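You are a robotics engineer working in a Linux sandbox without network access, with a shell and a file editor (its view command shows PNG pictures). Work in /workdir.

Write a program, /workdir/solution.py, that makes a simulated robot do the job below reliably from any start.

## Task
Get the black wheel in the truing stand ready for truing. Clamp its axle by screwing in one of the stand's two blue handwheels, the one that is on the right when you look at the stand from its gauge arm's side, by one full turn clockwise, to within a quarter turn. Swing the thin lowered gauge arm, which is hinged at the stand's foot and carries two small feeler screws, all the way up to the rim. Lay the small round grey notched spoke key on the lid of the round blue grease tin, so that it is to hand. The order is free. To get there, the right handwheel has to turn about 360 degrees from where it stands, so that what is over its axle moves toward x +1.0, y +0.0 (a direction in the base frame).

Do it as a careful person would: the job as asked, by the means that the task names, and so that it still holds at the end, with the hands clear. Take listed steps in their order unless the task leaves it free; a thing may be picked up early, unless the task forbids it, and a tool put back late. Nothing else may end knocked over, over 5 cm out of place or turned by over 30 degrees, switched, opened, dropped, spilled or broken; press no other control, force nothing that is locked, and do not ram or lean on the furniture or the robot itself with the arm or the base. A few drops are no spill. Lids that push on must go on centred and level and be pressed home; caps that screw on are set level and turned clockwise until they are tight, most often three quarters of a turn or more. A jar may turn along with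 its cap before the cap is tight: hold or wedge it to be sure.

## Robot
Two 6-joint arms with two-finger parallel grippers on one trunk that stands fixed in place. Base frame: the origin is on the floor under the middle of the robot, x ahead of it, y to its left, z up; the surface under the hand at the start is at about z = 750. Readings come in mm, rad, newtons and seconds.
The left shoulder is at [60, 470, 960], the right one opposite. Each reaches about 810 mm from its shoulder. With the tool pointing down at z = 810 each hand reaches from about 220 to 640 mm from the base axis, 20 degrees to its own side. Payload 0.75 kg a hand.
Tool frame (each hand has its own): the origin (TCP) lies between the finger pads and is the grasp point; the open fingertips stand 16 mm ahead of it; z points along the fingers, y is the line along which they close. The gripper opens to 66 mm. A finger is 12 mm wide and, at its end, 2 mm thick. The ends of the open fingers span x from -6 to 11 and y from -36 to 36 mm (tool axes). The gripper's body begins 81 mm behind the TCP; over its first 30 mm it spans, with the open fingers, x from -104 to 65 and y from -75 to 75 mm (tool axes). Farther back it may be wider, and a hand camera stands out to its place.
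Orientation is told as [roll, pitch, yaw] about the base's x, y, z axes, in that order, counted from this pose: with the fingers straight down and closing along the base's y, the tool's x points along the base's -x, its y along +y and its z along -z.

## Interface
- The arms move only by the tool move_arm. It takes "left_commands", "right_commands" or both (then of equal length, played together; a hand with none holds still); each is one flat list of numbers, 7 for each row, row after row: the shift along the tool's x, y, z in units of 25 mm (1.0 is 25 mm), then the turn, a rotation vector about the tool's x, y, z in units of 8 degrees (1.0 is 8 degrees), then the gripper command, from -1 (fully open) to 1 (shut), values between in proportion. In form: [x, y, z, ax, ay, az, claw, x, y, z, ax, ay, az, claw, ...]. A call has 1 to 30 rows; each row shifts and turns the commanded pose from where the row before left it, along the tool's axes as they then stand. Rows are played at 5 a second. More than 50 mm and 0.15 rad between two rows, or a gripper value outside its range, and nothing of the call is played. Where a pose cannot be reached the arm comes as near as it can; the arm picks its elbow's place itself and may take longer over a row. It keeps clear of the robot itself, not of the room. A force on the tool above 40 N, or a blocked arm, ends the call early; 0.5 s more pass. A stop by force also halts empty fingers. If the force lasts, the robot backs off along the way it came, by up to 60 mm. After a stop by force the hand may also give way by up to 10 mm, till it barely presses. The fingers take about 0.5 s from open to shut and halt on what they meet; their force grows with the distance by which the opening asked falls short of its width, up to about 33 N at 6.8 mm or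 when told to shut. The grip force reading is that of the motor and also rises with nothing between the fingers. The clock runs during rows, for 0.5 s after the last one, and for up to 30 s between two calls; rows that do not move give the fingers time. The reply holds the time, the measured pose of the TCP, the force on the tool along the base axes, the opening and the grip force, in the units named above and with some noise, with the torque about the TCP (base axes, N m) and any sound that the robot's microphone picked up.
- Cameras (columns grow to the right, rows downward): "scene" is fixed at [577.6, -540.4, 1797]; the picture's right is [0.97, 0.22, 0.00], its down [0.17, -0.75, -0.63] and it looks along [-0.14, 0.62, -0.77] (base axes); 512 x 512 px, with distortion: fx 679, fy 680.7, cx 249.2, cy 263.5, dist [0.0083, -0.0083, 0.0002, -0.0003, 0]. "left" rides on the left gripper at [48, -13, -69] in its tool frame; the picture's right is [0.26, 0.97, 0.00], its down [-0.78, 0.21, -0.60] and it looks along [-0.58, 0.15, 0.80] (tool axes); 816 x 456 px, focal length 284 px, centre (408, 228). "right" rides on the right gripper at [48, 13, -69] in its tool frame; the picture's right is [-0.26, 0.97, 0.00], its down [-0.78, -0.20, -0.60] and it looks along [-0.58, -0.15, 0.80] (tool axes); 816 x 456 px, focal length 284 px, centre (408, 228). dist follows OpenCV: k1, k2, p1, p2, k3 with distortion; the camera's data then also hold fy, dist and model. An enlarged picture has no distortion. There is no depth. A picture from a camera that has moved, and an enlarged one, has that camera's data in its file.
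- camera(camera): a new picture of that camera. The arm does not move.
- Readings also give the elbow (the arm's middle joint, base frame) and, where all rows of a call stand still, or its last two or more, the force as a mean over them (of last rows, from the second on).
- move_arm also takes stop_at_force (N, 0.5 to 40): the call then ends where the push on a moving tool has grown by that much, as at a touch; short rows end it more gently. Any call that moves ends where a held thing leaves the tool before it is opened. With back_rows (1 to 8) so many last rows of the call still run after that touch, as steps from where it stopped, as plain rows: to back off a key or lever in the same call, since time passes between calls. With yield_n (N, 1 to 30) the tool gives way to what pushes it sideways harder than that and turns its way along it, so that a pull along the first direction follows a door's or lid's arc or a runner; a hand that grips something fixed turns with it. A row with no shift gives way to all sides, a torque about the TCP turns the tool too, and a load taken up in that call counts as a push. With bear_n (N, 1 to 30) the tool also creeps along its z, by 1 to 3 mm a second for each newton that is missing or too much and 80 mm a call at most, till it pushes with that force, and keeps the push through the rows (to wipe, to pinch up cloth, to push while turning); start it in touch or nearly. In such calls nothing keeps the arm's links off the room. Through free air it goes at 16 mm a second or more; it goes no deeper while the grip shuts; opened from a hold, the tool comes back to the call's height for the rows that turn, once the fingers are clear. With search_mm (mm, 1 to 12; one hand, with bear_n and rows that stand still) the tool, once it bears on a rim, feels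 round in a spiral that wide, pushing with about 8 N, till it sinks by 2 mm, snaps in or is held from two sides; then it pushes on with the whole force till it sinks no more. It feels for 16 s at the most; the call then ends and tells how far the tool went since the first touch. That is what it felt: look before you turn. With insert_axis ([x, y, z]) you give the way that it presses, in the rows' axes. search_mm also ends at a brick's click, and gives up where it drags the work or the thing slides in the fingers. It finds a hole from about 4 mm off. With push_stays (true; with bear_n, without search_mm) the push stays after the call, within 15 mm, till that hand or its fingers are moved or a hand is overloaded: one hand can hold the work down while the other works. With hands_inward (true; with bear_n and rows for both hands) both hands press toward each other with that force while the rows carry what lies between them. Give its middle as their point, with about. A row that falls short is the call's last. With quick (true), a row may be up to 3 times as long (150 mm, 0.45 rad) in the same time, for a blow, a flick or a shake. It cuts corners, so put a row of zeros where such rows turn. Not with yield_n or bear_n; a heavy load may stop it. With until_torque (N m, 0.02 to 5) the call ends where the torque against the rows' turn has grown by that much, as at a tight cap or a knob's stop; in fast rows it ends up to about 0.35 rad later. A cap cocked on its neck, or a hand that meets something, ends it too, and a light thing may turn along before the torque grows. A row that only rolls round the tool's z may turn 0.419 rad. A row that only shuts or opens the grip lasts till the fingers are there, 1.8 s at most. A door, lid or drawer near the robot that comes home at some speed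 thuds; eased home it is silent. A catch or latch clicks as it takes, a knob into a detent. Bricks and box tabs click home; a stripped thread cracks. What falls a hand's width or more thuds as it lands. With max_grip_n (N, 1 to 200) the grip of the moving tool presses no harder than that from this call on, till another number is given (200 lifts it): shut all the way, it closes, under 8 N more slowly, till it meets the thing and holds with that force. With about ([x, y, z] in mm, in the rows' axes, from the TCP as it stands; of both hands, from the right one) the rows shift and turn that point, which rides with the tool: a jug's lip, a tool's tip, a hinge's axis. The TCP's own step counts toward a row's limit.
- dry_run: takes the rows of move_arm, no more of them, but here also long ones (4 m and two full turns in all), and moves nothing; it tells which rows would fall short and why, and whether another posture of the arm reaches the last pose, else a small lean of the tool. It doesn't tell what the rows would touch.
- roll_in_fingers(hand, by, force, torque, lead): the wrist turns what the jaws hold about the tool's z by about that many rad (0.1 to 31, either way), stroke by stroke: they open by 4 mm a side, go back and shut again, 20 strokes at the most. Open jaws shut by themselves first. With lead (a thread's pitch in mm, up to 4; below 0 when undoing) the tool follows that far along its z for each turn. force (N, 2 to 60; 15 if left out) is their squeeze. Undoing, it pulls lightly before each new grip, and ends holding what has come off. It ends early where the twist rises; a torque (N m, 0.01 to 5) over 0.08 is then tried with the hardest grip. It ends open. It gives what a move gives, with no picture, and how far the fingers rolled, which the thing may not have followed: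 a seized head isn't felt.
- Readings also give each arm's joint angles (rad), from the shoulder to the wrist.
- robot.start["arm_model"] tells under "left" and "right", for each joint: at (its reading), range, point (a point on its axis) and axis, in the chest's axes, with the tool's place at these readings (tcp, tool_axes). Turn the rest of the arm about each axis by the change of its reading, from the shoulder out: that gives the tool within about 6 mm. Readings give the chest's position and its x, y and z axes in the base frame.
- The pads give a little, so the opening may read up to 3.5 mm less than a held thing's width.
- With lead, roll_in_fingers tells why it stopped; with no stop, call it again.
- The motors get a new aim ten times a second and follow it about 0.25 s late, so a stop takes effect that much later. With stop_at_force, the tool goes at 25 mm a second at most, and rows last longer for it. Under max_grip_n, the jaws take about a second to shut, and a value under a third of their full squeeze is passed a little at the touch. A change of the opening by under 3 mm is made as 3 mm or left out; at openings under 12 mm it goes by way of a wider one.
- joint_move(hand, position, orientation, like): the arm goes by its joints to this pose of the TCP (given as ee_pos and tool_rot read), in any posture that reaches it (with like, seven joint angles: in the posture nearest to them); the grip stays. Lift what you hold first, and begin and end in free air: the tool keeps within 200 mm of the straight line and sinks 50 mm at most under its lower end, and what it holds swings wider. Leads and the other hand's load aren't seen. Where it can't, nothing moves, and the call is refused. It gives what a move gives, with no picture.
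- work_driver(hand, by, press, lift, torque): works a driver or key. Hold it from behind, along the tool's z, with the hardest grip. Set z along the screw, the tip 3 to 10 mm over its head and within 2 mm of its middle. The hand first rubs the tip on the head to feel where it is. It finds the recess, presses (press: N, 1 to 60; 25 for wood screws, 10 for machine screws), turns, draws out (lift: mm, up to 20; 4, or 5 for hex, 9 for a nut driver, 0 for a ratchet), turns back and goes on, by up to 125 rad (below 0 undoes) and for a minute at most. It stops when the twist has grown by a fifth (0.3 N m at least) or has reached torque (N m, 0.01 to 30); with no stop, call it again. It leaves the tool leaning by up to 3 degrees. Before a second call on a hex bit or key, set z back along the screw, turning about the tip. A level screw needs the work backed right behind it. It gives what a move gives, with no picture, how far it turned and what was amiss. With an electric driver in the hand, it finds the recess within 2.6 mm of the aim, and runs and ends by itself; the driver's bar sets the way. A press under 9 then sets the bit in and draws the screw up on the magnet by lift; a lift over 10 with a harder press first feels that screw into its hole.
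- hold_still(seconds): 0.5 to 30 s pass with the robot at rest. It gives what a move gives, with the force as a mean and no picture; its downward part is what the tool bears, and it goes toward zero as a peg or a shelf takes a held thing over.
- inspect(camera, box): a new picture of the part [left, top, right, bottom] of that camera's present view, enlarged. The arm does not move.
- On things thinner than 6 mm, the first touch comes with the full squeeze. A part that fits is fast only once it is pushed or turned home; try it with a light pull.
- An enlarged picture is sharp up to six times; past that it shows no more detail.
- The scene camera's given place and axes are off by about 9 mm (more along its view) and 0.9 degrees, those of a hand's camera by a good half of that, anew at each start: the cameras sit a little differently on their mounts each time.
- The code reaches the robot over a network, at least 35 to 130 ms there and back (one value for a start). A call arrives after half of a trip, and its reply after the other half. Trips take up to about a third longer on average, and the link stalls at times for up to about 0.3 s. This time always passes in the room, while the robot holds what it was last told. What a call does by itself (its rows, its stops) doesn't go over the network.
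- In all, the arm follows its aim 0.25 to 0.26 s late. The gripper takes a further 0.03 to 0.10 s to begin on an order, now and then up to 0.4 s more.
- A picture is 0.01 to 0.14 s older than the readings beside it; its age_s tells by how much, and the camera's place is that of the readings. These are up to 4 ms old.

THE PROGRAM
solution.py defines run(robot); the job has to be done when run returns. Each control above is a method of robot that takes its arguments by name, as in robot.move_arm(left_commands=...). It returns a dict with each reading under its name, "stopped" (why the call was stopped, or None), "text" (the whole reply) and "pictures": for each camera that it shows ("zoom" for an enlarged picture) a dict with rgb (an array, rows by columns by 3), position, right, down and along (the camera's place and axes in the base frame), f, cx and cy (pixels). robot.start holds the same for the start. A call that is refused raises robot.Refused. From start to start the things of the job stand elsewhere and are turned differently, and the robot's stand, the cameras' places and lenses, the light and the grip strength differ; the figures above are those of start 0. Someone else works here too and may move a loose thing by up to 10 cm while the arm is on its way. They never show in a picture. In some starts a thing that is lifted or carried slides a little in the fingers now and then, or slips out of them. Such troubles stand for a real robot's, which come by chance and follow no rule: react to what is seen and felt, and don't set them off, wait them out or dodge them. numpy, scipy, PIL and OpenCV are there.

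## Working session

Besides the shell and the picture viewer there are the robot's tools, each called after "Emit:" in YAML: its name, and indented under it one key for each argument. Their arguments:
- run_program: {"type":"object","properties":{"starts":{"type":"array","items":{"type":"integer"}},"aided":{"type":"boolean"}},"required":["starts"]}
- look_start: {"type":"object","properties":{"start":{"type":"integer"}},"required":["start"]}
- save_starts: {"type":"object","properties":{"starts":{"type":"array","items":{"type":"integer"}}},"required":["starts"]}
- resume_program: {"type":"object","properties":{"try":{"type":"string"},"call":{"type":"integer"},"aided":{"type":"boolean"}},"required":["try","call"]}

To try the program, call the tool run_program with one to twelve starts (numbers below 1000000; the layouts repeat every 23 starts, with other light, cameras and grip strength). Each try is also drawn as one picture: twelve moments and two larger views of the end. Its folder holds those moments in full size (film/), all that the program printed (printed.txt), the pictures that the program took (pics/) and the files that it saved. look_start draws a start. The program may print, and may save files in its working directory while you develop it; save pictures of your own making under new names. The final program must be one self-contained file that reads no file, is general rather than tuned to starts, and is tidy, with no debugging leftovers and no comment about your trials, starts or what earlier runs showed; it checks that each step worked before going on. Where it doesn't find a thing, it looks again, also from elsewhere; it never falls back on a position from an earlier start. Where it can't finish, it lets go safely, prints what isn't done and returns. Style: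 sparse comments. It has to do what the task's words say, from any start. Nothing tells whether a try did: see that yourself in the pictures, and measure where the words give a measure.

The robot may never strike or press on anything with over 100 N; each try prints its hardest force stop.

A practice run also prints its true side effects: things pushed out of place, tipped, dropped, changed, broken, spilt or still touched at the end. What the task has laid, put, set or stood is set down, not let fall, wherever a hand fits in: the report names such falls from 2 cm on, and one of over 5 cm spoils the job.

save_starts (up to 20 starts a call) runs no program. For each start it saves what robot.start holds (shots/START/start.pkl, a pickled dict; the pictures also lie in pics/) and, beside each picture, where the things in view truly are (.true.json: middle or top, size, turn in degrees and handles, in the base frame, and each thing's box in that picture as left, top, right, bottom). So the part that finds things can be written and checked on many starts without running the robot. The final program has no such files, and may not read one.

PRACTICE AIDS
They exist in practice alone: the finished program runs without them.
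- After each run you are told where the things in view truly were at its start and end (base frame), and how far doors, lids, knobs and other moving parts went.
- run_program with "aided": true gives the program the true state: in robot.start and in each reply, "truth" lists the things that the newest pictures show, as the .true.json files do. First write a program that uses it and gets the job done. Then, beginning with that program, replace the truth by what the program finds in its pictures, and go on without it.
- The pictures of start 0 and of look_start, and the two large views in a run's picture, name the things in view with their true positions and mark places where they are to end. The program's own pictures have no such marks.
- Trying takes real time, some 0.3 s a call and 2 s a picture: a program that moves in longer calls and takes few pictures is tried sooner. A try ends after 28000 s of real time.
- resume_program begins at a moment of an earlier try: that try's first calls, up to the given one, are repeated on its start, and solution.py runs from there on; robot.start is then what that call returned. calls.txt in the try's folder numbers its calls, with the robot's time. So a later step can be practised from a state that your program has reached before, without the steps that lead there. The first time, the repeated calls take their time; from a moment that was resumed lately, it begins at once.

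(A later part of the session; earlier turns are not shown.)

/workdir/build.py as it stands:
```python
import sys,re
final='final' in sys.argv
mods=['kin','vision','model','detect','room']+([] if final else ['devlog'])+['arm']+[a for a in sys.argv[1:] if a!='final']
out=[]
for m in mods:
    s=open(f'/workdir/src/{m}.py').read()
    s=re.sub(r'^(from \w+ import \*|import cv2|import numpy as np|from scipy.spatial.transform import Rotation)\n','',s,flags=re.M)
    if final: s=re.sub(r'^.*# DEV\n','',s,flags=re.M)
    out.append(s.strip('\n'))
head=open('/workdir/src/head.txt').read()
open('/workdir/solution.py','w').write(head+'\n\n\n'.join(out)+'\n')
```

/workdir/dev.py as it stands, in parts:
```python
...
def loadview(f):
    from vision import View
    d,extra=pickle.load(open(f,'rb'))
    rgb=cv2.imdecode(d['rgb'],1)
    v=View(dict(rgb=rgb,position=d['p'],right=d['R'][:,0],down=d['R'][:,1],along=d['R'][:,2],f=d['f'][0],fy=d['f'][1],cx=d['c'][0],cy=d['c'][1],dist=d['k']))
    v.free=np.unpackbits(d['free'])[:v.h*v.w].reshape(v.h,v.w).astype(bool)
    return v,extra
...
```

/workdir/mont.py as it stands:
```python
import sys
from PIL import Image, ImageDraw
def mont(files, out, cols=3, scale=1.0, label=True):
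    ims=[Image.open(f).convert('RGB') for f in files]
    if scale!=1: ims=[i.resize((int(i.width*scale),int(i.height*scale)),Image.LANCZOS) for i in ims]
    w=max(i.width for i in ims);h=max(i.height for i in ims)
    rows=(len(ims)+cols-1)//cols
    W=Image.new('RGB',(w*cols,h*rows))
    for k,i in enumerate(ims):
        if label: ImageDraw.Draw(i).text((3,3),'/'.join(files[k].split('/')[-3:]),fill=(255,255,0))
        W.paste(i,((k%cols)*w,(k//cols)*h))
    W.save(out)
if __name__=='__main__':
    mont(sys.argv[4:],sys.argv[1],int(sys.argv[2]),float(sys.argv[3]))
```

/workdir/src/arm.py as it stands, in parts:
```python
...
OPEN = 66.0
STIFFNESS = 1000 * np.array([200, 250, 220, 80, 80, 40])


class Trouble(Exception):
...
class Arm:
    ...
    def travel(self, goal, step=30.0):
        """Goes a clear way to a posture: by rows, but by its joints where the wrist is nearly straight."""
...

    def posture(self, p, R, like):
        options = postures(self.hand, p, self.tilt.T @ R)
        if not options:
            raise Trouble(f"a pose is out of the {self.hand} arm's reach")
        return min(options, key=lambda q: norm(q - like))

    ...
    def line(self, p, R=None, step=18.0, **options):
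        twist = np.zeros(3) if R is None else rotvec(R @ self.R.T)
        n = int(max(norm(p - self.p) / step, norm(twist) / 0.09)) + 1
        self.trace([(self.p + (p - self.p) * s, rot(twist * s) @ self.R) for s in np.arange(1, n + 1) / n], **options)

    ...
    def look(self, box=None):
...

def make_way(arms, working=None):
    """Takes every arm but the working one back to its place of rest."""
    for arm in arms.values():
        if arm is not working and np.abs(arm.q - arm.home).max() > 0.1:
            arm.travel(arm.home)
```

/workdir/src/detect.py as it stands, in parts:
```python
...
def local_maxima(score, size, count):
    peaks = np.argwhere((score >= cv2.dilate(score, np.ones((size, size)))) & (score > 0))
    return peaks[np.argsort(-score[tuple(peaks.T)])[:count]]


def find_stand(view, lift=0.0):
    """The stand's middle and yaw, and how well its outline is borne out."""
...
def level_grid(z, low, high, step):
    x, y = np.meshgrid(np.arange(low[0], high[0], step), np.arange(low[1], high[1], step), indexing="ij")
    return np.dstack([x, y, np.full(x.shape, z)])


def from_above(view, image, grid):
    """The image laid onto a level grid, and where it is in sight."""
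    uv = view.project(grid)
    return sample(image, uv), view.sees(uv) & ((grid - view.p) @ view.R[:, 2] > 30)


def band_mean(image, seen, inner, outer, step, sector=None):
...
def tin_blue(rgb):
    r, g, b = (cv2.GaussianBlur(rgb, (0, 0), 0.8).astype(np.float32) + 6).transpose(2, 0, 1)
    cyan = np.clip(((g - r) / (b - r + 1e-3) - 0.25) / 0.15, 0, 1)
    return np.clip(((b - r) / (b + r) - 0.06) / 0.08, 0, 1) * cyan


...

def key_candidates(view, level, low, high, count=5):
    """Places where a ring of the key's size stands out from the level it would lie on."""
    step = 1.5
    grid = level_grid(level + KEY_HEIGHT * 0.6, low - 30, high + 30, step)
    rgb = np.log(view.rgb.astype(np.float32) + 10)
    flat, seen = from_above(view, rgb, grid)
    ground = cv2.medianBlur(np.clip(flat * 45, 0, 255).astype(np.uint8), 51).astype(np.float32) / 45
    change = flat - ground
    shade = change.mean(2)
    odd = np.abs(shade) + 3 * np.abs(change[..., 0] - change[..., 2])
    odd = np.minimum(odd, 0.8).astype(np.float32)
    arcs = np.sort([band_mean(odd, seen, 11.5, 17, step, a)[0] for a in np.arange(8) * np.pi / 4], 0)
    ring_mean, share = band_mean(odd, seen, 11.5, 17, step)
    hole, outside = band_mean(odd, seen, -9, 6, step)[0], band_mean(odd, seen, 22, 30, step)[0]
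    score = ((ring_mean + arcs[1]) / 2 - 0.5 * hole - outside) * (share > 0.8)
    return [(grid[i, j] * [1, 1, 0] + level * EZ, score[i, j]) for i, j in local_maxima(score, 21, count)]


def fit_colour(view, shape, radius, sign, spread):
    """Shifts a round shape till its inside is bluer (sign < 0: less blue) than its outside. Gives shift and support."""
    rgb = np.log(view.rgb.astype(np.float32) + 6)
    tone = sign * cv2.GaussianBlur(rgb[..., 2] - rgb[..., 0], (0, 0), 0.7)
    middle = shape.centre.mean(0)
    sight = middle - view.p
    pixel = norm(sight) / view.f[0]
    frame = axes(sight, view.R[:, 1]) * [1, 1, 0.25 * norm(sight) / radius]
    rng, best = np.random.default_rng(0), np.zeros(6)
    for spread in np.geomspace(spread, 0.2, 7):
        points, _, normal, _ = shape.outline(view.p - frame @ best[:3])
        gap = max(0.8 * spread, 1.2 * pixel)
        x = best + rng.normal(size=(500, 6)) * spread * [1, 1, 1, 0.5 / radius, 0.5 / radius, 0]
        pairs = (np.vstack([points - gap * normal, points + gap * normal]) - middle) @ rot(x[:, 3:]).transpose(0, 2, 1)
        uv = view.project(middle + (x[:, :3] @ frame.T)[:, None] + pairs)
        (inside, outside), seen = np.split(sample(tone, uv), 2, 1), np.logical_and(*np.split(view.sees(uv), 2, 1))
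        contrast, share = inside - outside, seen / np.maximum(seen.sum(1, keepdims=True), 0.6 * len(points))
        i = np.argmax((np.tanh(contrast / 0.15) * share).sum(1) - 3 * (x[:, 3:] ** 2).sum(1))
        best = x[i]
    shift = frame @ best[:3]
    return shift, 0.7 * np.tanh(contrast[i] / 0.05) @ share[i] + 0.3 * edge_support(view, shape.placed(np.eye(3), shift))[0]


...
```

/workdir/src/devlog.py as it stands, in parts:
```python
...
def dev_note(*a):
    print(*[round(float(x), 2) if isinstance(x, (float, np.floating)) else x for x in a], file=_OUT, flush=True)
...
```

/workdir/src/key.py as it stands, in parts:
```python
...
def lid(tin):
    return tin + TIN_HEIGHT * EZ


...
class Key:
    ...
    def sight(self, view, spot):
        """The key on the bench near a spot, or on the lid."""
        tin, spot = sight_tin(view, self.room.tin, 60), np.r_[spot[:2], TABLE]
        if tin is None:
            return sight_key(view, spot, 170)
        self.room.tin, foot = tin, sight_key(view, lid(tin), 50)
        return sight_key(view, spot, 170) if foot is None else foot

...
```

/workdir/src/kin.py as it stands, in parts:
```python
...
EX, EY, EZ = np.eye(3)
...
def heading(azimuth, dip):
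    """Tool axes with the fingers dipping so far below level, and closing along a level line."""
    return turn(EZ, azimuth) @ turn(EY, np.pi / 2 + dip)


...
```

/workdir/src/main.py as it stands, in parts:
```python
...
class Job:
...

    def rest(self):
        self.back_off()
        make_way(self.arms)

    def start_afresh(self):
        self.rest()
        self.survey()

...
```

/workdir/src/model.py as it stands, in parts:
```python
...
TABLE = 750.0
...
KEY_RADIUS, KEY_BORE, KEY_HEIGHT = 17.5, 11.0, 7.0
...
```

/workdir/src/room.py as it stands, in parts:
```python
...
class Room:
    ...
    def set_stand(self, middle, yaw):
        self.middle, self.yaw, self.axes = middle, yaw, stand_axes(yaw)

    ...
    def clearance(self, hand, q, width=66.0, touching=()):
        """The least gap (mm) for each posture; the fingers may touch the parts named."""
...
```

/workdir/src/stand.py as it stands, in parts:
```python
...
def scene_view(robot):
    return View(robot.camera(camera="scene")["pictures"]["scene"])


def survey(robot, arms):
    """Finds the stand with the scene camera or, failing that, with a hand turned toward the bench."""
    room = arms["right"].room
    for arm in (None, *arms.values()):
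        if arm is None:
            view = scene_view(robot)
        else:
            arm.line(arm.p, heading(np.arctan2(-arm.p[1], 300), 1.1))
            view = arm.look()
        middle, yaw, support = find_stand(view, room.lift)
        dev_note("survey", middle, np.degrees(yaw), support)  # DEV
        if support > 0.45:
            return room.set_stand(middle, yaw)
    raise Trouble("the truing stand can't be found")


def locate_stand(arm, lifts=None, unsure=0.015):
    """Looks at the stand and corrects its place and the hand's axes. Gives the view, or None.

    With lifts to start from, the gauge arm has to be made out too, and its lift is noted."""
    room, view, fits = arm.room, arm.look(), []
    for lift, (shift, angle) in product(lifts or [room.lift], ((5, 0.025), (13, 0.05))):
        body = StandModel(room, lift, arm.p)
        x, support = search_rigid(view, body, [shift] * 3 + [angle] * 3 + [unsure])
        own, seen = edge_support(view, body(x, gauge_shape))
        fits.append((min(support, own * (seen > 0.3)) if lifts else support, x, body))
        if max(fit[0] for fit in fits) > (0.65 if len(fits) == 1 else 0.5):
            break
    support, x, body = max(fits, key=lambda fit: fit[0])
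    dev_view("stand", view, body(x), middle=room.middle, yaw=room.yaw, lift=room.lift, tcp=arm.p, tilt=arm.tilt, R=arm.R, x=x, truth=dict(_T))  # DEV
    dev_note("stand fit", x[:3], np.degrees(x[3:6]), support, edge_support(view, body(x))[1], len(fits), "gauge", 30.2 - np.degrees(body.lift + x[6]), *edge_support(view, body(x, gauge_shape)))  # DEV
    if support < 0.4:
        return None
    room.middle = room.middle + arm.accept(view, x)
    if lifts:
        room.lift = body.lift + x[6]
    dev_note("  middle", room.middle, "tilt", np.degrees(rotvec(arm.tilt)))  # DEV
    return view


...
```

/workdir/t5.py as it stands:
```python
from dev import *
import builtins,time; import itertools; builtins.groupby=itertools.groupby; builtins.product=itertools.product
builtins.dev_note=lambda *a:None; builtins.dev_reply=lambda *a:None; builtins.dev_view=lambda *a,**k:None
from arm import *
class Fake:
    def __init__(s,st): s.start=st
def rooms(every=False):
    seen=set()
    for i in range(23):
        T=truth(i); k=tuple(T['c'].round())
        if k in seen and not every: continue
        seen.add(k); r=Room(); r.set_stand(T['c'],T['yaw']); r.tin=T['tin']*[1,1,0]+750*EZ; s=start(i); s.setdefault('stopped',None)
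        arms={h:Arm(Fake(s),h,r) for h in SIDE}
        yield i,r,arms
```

```bash
cd /workdir && grep -n "key\|TROUBLE\|tin" runs/027_start0/dev.txt | head -90; cat t28.py
```

```text
4:TRUE round spoke key [401.0, 35.0, 753.0]
5:TRUE blue grease tin [382.0, 310.0, 786.0]
34:view 3 tin
35:  tin [370. 316. 750.] -> [388.9 308.  749.8] 0.9 [90. 90.]
97:scene key [array([393.5,  38.5, 750. ]), array([548. , 284.5, 750. ])]
101:view 8 tin
102:  tin [388.9 308.  749.8] -> [388.7 304.5 752.4] 0.73 [73.]
103:view 9 key
104:  key [393.5  38.5 750. ] -> [406.1  31.  755.5] 0.79 [10. 79. 15. 12.  7. 14.]
110:view 10 key
111:  key [406.1  31.  755.5] -> [397.4  22.4 756.6] 0.76 [76. 76. 11.  8.]
114:view 11 key
115:  key [397.4  22.4 756.6] -> [397.   23.5 754.1] 0.74 [73. 74. 12.  5. 13.]
122:TRUE round spoke key [401.0, 34.0, 754.0]
124:TRUE round spoke key [390.0, 35.0, 778.0]
127:TRUE round spoke key [352.0, 34.0, 860.0]
130:TRUE round spoke key [352.0, 35.0, 861.0]
132:TRUE round spoke key [365.0, -3.0, 759.0]
134:TRUE round spoke key [365.0, -4.0, 753.0]
135:TROUBLE the spoke key slipped out of the fingers
139:scene key [array([359.,   1., 750.]), array([548. , 284.5, 750. ])]
144:view 12 tin
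145:  tin [388.9 308.  749.8] -> [381.7 298.2 760.1] 0.0 [0.]
146:view 13 key
147:  key [359.   1. 750.] -> [358.2 -18.  759.4] 0.8 [15. 80. 12. 12.  7.  9.]
152:view 14 key
153:  key [358.2 -18.  759.4] -> [363.8 -14.4 755.7] 0.79 [79. 78.  8.  5.  8.  7.]
156:view 15 key
157:  key [363.8 -14.4 755.7] -> [362.8 -13.2 753.8] 0.76 [76. 76. 15.  6.]
164:TRUE round spoke key [368.0, -2.0, 754.0]
166:TRUE round spoke key [362.0, 1.0, 781.0]
169:TRUE round spoke key [355.0, 13.0, 870.0]
173:TRUE round spoke key [382.0, 300.0, 896.0]
176:TRUE round spoke key [380.0, 302.0, 866.0]
179:TRUE round spoke key [360.0, 331.0, 825.0]
181:TROUBLE the spoke key slipped out of the fingers
185:scene key [array([548. , 284.5, 750. ]), array([543.5, 422.5, 750. ])]
190:view 16 tin
191:  tin [388.9 308.  749.8] -> [383.1 303.8 750.7] 0.88 [84. 88.]
192:view 17 key
193:  key [383.1 303.8 822.7] -> [370.2 308.7 811.3] 0.23 [23.]
194:view 18 key
195:  key [548.  284.5 750. ] -> [493.7 391.6 758.3] 0.26 [ 9. 26. 23. 14.  9.]
199:view 19 tin
200:  tin [383.1 303.8 750.7] -> [373.7 306.4 733.2] 0.55 [55. 52.]
201:view 20 key
202:  key [543.5 422.5 750. ] -> [507.6 533.6 730.5] 0.13 [11. 13. 12.  9.]
206:view 21 tin
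207:  tin [383.1 303.8 750.7] -> [386.2 300.5 757. ] 0.96 [96. 96.]
208:view 22 key
209:  key [386.2 300.5 829. ] -> [375.4 298.2 820.4] 0.32 [32.]
210:view 23 key
211:  key [388.9 308.  750. ] -> [385.8 304.5 742. ] 0.26 [26. 26. 16. 27. 63. 18.]
215:view 24 tin
216:  tin [386.2 300.5 757. ] -> [391.8 304.2 737.7] 0.64 [64. 62.]
217:view 25 key
218:  key [394.5 136.7 750. ] -> [273.9 252.6 731.4] 0.17 [ 6. 17. 14. 13. 17. 15.]
222:view 26 tin
223:  tin [386.2 300.5 757. ] -> [387.6 313.  722.6] 0.33 [33.]
224:view 27 key
225:  key [234.5 138.8 750. ] -> [166.6 118.5 740.2] 0.21 [ 5. 21. 14. 15. 13. 12.]
229:view 28 tin
230:  tin [386.2 300.5 757. ] -> [380.4 288.1 767.3] 0.0 [0.]
231:view 29 key
232:  key [392.1 -43.1 750. ] -> [205.4 -94.  744.4] 0.16 [ 3.  9. 15. 12. 16. 16.]
236:view 30 tin
237:  tin [386.2 300.5 757. ] -> [377.9 286.6 767.3] 0.0 [0.]
238:view 31 key
239:  key [232.1 -41.  750. ] -> [188.9  10.  749.2] 0.22 [ 8. 22. 15. 13. 13. 10.]
243:view 32 tin
244:  tin [386.2 300.5 757. ] -> [381.6 297.  727.9] 0.24 [24.]
245:view 33 key
246:  key [237.  328.6 750. ] -> [236.8 491.4 765.8] 0.29 [12. 12. 29. 15. 16. 11.]
250:view 34 tin
251:  tin [386.2 300.5 757. ] -> [381.8 281.9 766. ] 0.0 [0.]
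252:view 35 key
253:  key [ 389.8 -222.8  750. ] -> [ 386.8 -364.9  754.1] 0.19 [ 5.  9.  9.  9. 19. 10.]
257:view 36 tin
258:  tin [386.2 300.5 757. ] -> [379.8 281.2 767.3] 0.0 [0.]
259:view 37 key
260:  key [ 229.8 -220.7  750. ] -> [ 215.2 -276.9  757.5] 0.2 [12. 17. 18. 20.  8. 14.]
261:TROUBLE the spoke key can't be found
266:scene key [array([548. , 284.5, 750. ]), array([543.5, 422.5, 750. ])]
270:view 38 tin
271:  tin [386.2 300.5 757. ] -> [388.  311.4 743. ] 0.35 [35.]
272:view 39 key
273:  key [548.  284.5 750. ] -> [710.6 358.  734.5] 0.44 [11. 38. 32. 32. 44. 15.]
277:view 40 tin
278:  tin [386.2 300.5 757. ] -> [384.  314.  746.7] 0.77 [77. 72.]
279:view 41 key
from t5 import *
for i,r,A in rooms(True):
    if i in (0,5,15,18):
        for h,a in A.items(): print(i,h,a.q,a.p,r.clearance(h,a.q))
```

```bash
cd /workdir && cp -r src src_bak3 && python3 - <<'E'
import re
s=open('src/detect.py').read()
old=s[s.index('def key_candidates'):s.index('def fit_colour')]
new='''def unlike_bench(view, grid):
    """How much each place of a level grid differs from its surroundings, and where it is in sight."""
    flat, seen = from_above(view, np.log(view.rgb.astype(np.float32) + 10), grid)
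    change = flat - cv2.medianBlur(np.clip(flat * 45, 0, 255).astype(np.uint8), 51).astype(np.float32) / 45
    return np.minimum(np.abs(change.mean(2)) + 3 * np.abs(change[..., 0] - change[..., 2]), 0.8), seen


def key_candidates(view, level, low, high, count=5):
    """Places where a ring of the key's size stands out from the bench or, higher up, from the lid."""
    step = 1.5
    grid = level_grid(level + KEY_HEIGHT * 0.6, low - 30, high + 30, step)
    odd, seen = from_above(view, 1 - tin_blue(view.rgb), grid) if level > TABLE + 40 else unlike_bench(view, grid)
    arcs = np.sort([band_mean(odd, seen, 11.5, 17, step, a)[0] for a in np.arange(8) * np.pi / 4], 0)
    ring_mean, share = band_mean(odd, seen, 11.5, 17, step)
    hole, outside = band_mean(odd, seen, -9, 6, step)[0], band_mean(odd, seen, 22, 30, step)[0]
    score = ((ring_mean + arcs[1]) / 2 - 0.5 * hole - outside) * (share > 0.8)
    return [(grid[i, j] * [1, 1, 0] + level * EZ, score[i, j]) for i, j in local_maxima(score, 21, count)]


'''
s=s.replace(old,new)
open('src/detect.py','w').write(s)
E
time python3 t24.py
```

```text
key 133 [0.12 0.58 0.62 0.62 0.64 0.64 0.67 0.67] [0.42 0.43 0.44 0.44 0.44 0.44 0.45 0.45] [ 36. 199. 173. 352. 195. 175. 331.  24.] ['020_start0/v30_key.pkl', '025_start13/v37_key.pkl', '025_start9/v32_key.pkl'] ['024_start3/v37_key.pkl', '027_start0/v62_key.pkl', '027_start18/v36_key.pkl']
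keyL 58 [0.22 0.53 0.57 0.6  0.7  0.71 0.73 0.74] [0.32 0.32 0.33 0.33 0.34 0.34 0.34 0.37] [ 26.  52.  28. 208. 230.  63.  49.  26.] ['027_start0/v61_key.pkl', '027_start5/v20_key.pkl', '027_start18/v38_key.pkl'] ['027_start0/v86_key.pkl', '027_start18/v43_key.pkl', '027_start0/v17_key.pkl']
tin 187 [0. 0. 0. 0. 0. 0. 0. 0.] [0.41 0.41 0.42 0.42 0.47 0.49 0.5  0.72] [201. 108. 216.  68.  32.  35.  27.  40.] ['025_start41/v29_tin.pkl', '027_start0/v118_tin.pkl', '027_start0/v12_tin.pkl'] ['024_start8/v29_tin.pkl', '023_start1/v29_tin.pkl', '025_start14/v32_tin.pkl']
real	1m19.770s
user	2m30.153s
sys	0m6.472s
```

```bash
cd /workdir && cat > t29.py <<'E'
from t24 import *
if __name__=='__main__':
    it=[i for i in items if i[1]=='key' and '027' in i[0] and loadview(i[0])[1]['near'][2]>790]
    R=Pool(2).map(work,it)
    for (f,l,a),i in zip(R,it): print(f[5:],i[2],np.round(a[:,0],2),np.round(a[:,2]))
E
python3 t29.py; python3 mont.py o.png 2 1 runs/027_start0/v61_key.jpg runs/027_start5/v20_key.jpg runs/027_start18/v38_key.jpg runs/027_start0/v22_key.jpg
```

```text
027_start0/v17_key.pkl [360. 331. 825.] [0.23 0.77 0.37 0.16 0.19 0.14] [24.  3. 26. 76. 69. 60.]
027_start0/v22_key.pkl [360. 331. 825.] [0.32 0.84 0.28 0.  ] [36.  9. 34. 57.]
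027_start0/v43_key.pkl [360. 331. 825.] [0.31 0.84 0.24] [32.  8. 60.]
027_start0/v54_key.pkl [360. 331. 825.] [0.22 0.28 0.23 0.27] [38. 37. 47. 71.]
027_start0/v61_key.pkl [360. 331. 825.] [0.21 0.23 0.22 0.17 0.3 ] [18. 74. 18. 64. 33.]
027_start0/v66_key.pkl [360. 331. 825.] [0.   0.83 0.23 0.21] [38.  8. 15. 76.]
027_start0/v83_key.pkl [360. 331. 825.] [0.27 0.77 0.25 0.23] [ 19.   1. 109.  66.]
027_start0/v86_key.pkl [360. 331. 825.] [0.28 0.71 0.29 0.13 0.34 0.17] [26.  3. 88. 94. 63. 51.]
027_start0/v89_key.pkl [360. 331. 825.] [0.31 0.78 0.31 0.28] [32.  6. 24. 63.]
027_start0/v92_key.pkl [360. 331. 825.] [0.28 0.78 0.2 ] [37.  7. 76.]
027_start0/v107_key.pkl [360. 331. 825.] [0.23 0.74 0.19 0.12] [23.  2. 60. 60.]
027_start0/v112_key.pkl [360. 331. 825.] [0.31 0.84 0.18] [37. 10. 75.]
027_start0/v123_key.pkl [360. 331. 825.] [0.25 0.8  0.27 0.21 0.28] [23.  8. 34. 70. 63.]
027_start0/v124_key.pkl [360. 331. 825.] [0.82 0.82 0.16 0.31 0.27 0.2 ] [ 6.  6. 61. 87. 42. 54.]
027_start0/v125_key.pkl [360. 331. 825.] [0.79 0.79 0.18 0.23 0.19] [ 5.  4. 55. 41. 68.]
027_start0/v128_key.pkl [387. 309. 825.] [0.83 0.83 0.31 0.19] [ 6.  6. 29. 22.]
027_start18/v21_key.pkl [503. -37. 825.] [0.25 0.81 0.3  0.26 0.19 0.19] [32.  6. 31. 19. 44. 39.]
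027_start18/v32_key.pkl [503. -37. 825.] [0.26 0.8  0.18 0.24 0.27] [13.  9. 43.  8. 23.]
027_start18/v35_key.pkl [503. -37. 825.] [0.29 0.77] [23.  4.]
027_start18/v38_key.pkl [503. -37. 825.] [0.11 0.41 0.57] [13. 20. 16.]
027_start18/v43_key.pkl [503. -37. 825.] [0.31 0.26 0.34 0.3  0.2  0.16] [46. 53. 49. 77. 91. 54.]
027_start18/v46_key.pkl [503. -37. 825.] [0.27 0.81 0.22 0.27 0.28 0.17] [13. 12. 49. 14. 23. 35.]
027_start18/v49_key.pkl [503. -37. 825.] [0.19 0.78 0.24 0.32 0.18 0.2 ] [12.  4. 71. 26. 70. 42.]
027_start18/v50_key.pkl [503. -37. 825.] [0.7  0.7  0.17] [ 6.  6. 79.]
027_start18/v51_key.pkl [503. -37. 825.] [0.73 0.73 0.32] [ 6.  6. 52.]
027_start18/v54_key.pkl [540. -29. 825.] [0.6  0.56 0.16 0.22] [ 5.  9. 87. 25.]
027_start5/v13_key.pkl [ 389. -191.  753.] [0.22 0.17 0.24 0.13] [217. 128. 205. 204.]
027_start5/v18_key.pkl [485. -23. 825.] [0.25 0.82 0.   0.23] [24. 11. 28. 56.]
027_start5/v19_key.pkl [485. -23. 825.] [0.73 0.74] [7. 7.]
027_start5/v20_key.pkl [485. -23. 825.] [0.53 0.53] [6. 6.]
027_start5/v23_key.pkl [506. -12. 825.] [0.74 0.74] [7. 7.]
```

View /workdir/o.png

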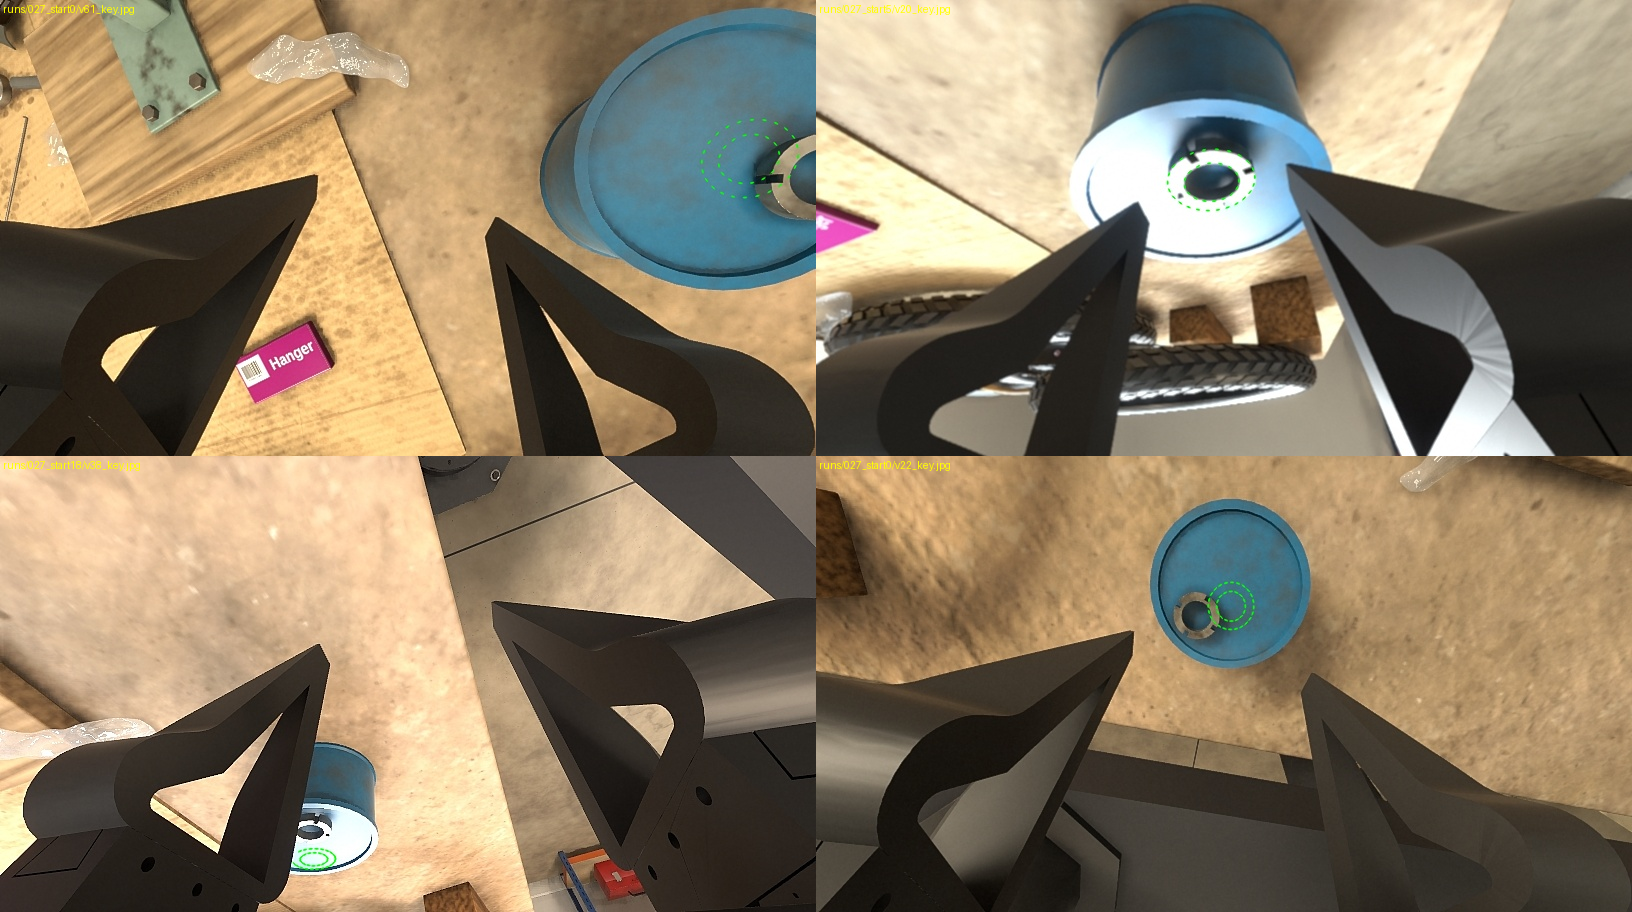

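```bash
cd /workdir; cat t5.py; python3 t28.py; grep -n "survey\|TROUBLE\|refused" runs/027_start18/dev.txt runs/027_start5/dev.txt runs/027_start0/dev.txt | cut -c1-220 | head -50
```

```text
from dev import *
import builtins,time; import itertools; builtins.groupby=itertools.groupby; builtins.product=itertools.product
builtins.dev_note=lambda *a:None; builtins.dev_reply=lambda *a:None; builtins.dev_view=lambda *a,**k:None
from arm import *
class Fake:
    def __init__(s,st): s.start=st
def rooms(every=False):
    seen=set()
    for i in range(23):
        T=truth(i); k=tuple(T['c'].round())
        if k in seen and not every: continue
        seen.add(k); r=Room(); r.set_stand(T['c'],T['yaw']); r.tin=T['tin']*[1,1,0]+750*EZ; s=start(i); s.setdefault('stopped',None)
        arms={h:Arm(Fake(s),h,r) for h in SIDE}
        yield i,r,arms
0 left [-0.   -0.34  1.59  0.    1.9  -0.  ] [ 300.6  470.3 1157.7] [190.85]
0 right [ 0.   -0.34  1.58  0.    1.9  -0.  ] [ 300.3 -469.7 1158.3] [190.79]
5 left [ 0.   -0.34  1.58 -0.    1.9   0.  ] [ 300.6  470.1 1158.1] [190.84]
5 right [-1.25 -0.13  1.11 -0.    2.18 -1.25] [ 144.1 -721.  1233.6] [142.94]
15 left [-0.   -0.34  1.59  0.    1.9  -0.  ] [ 300.5  470.3 1157.7] [190.86]
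15 right [ 0.63 -0.07  1.03 -0.    2.19  0.64] [ 288.4 -303.7 1236.9] [83.54]
18 left [-0.   -0.89  2.75  0.    1.1  -0.  ] [187.9 469.8 912.9] [-7.8]
18 right [ 0.   -0.91  2.76 -0.    1.1   0.  ] [ 187.8 -470.1  914. ] [-9.12]
runs/027_start18/dev.txt:10:survey [ 507.7 -413.9 1098.4] -45.78 0.0
runs/027_start18/dev.txt:13:survey [ 937.1 -639.9 1098.4] 27.05 0.43
runs/027_start18/dev.txt:16:survey [ 646.9  774.6 1098.4] 66.1 0.41
runs/027_start18/dev.txt:17:TROUBLE the truing stand can't be found
runs/027_start18/dev.txt:18:survey [ 508.8 -413.2 1098.4] -45.67 0.74
runs/027_start18/dev.txt:20:refused [-0.8 -0.8  2.8  0.5  1.3 -1.9] [-0.7 -0.8  2.7  0.4  1.2 -1.8]
runs/027_start18/dev.txt:21:refused [-0.8 -0.8  2.8  0.5  1.3 -1.9] [-0.7 -0.8  2.7  0.4  1.3 -1.9]
runs/027_start18/dev.txt:22:refused [-0.8 -0.8  2.8  0.5  1.3 -1.9] [-0.8 -0.8  2.7  0.5  1.3 -1.9]
runs/027_start18/dev.txt:23:refused [-0.8 -0.8  2.8  0.5  1.3 -1.9] [-0.8 -0.8  2.7  0.5  1.3 -1.9]
runs/027_start18/dev.txt:24:TROUBLE it found no way there; nothing moved
runs/027_start18/dev.txt:37:survey [ 507.6 -413.9 1098.4] -45.77 0.74
runs/027_start18/dev.txt:155:TROUBLE the spoke key is not where it was
runs/027_start18/dev.txt:203:TROUBLE the spoke key slipped out of the fingers
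runs/027_start18/dev.txt:212:TROUBLE the right arm was stopped: out of reach
runs/027_start18/dev.txt:266:TROUBLE the spoke key slipped out of the fingers
runs/027_start18/dev.txt:323:TROUBLE the spoke key can't be found
runs/027_start18/dev.txt:383:TROUBLE the spoke key can't be found
runs/027_start5/dev.txt:10:survey [ 460.8 -463.7 1098.4] -44.88 0.0
runs/027_start5/dev.txt:13:survey [ 943.5 -720.4 1098.4] 35.4 0.55
runs/027_start5/dev.txt:14:TROUBLE the handwheel is out of reach
runs/027_start5/dev.txt:19:survey [ 460.7 -464.5 1098.4] -44.95 0.74
runs/027_start5/dev.txt:143:TROUBLE the spoke key slipped out of the fingers
runs/027_start5/dev.txt:192:TROUBLE the spoke key slipped out of the fingers
runs/027_start0/dev.txt:10:survey [ 649.2   16.6 1098.4] 0.07 0.0
runs/027_start0/dev.txt:13:survey [ 653.3   10.3 1098.4] -0.75 0.71
runs/027_start0/dev.txt:135:TROUBLE the spoke key slipped out of the fingers
runs/027_start0/dev.txt:181:TROUBLE the spoke key slipped out of the fingers
runs/027_start0/dev.txt:261:TROUBLE the spoke key can't be found
runs/027_start0/dev.txt:341:TROUBLE the spoke key can't be found
runs/027_start0/dev.txt:424:TROUBLE the spoke key can't be found
runs/027_start0/dev.txt:511:TROUBLE the spoke key can't be found
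```

```bash
cd /workdir && python3 - <<'E'
s=open('src/arm.py').read()
old=s[s.index('def make_way'):]
new='''def make_way(arms, working=None):
    for arm in arms.values():
        if arm is not working:
            arm.rest()
'''
s=s.replace(old,new)
s=s.replace('''    def posture(self, p, R, like):''','''    def rest(self):
        """Goes to a clear place of rest, unless it is at one."""
        places = np.vstack([self.home, RESTS])
        if np.abs(places - self.q).max(1).min() > 0.1:
            self.travel(places[np.minimum(self.room.clearance(self.hand, places), 75).argmax()])

    def posture(self, p, R, like):''')
s=s.replace('''STIFFNESS = 1000 * np.array([200, 250, 220, 80, 80, 40])
''','''STIFFNESS = 1000 * np.array([200, 250, 220, 80, 80, 40])
RESTS = np.array([[swing, -0.34, 1.58, 0, 1.9, swing] for swing in (0, -0.6, -1.2)])
''')
open('src/arm.py','w').write(s)
s=open('src/stand.py').read()
old=s[s.index('def survey'):s.index('def locate_stand')]
new='''def glance(arm):
    """A picture for which the hand turns toward the middle of the bench, and back."""
    p, R = arm.p, arm.R
    arm.line(p, heading(np.arctan2(-p[1], 300), 1.1))
    view = arm.look()
    arm.line(p, R)
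    return view


def survey(robot, arms):
    """Finds the stand with the scene camera or, failing that, with those of the hands."""
    room = arms["right"].room
    for arm in (None, *arms.values()):
        middle, yaw, support = find_stand(glance(arm) if arm else scene_view(robot), room.lift)
        dev_note("survey", middle, np.degrees(yaw), support)  # DEV
        if support > (0.6 if arm else 0.45):
            return room.set_stand(middle, yaw)
    raise Trouble("the truing stand can't be found")


'''
s=s.replace(old,new)
open('src/stand.py','w').write(s)
E
cat > t30.py <<'E'
from t5 import *
for i,r,A in rooms(True):
    print(i,[(h,r.clearance(h,np.vstack([a.q,RESTS])).round()) for h,a in A.items()])
E
python3 t30.py; grep -h "^survey" runs/02[0-6]_*/dev.txt | awk '{print $NF}' | sort | tr '\n' ' '
```

```text
0 [('left', array([191., 191., 191., 191.])), ('right', array([191., 191., 191., 191.]))]
1 [('left', array([191., 191., 191., 191.])), ('right', array([191., 191., 191., 191.]))]
2 [('left', array([191., 191., 191., 191.])), ('right', array([191., 191., 191., 191.]))]
3 [('left', array([191., 191., 191., 191.])), ('right', array([191., 191., 191., 191.]))]
4 [('left', array([191., 191., 191., 191.])), ('right', array([191., 191., 191., 191.]))]
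5 [('left', array([191., 191., 191., 191.])), ('right', array([143.,   6.,  87., 146.]))]
6 [('left', array([191., 191., 191., 191.])), ('right', array([191., 191., 191., 191.]))]
7 [('left', array([191., 191., 191., 191.])), ('right', array([191., 191., 191., 191.]))]
8 [('left', array([191., 191., 191., 191.])), ('right', array([191., 191., 191., 191.]))]
9 [('left', array([191., 191., 191., 191.])), ('right', array([191., 191., 191., 191.]))]
10 [('left', array([191., 191., 191., 191.])), ('right', array([191., 191., 191., 191.]))]
11 [('left', array([191., 191., 191., 191.])), ('right', array([191., 191., 191., 191.]))]
12 [('left', array([191., 191., 191., 191.])), ('right', array([191., 191., 191., 191.]))]
13 [('left', array([191., 191., 191., 191.])), ('right', array([191., 191., 191., 191.]))]
14 [('left', array([191., 191., 191., 191.])), ('right', array([191., 191., 191., 191.]))]
15 [('left', array([191., 191., 191., 191.])), ('right', array([ 84.,   9., 113., 174.]))]
16 [('left', array([191., 191., 191., 191.])), ('right', array([191., 191., 191., 191.]))]
17 [('left', array([191., 191., 191., 191.])), ('right', array([191., 191., 191., 191.]))]
18 [('left', array([ -8., 191., 191., 191.])), ('right', array([ -9.,  56., 130., 147.]))]
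19 [('left', array([191., 191., 191., 191.])), ('right', array([191., 191., 191., 191.]))]
20 [('left', array([191., 191., 191., 191.])), ('right', array([191., 191., 191., 191.]))]
21 [('left', array([191., 191., 191., 191.])), ('right', array([191., 191., 191., 191.]))]
22 [('left', array([191., 191., 191., 191.])), ('right', array([191., 191., 191., 191.]))]
0.66 0.67 0.67 0.69 0.69 0.7 0.72 0.72 0.72 0.73 0.74 0.74 0.74 0.74 0.74 0.75 0.75 0.76 0.76 0.76 0.77 0.77 0.77 0.77 0.77 0.79 0.79 0.79 0.83 0.83 
```

```bash
cd /workdir; python3 build.py stand key main && python3 -c "import ast;ast.parse(open('solution.py').read())" && wc -l solution.py
```

```text
1620 solution.py
```

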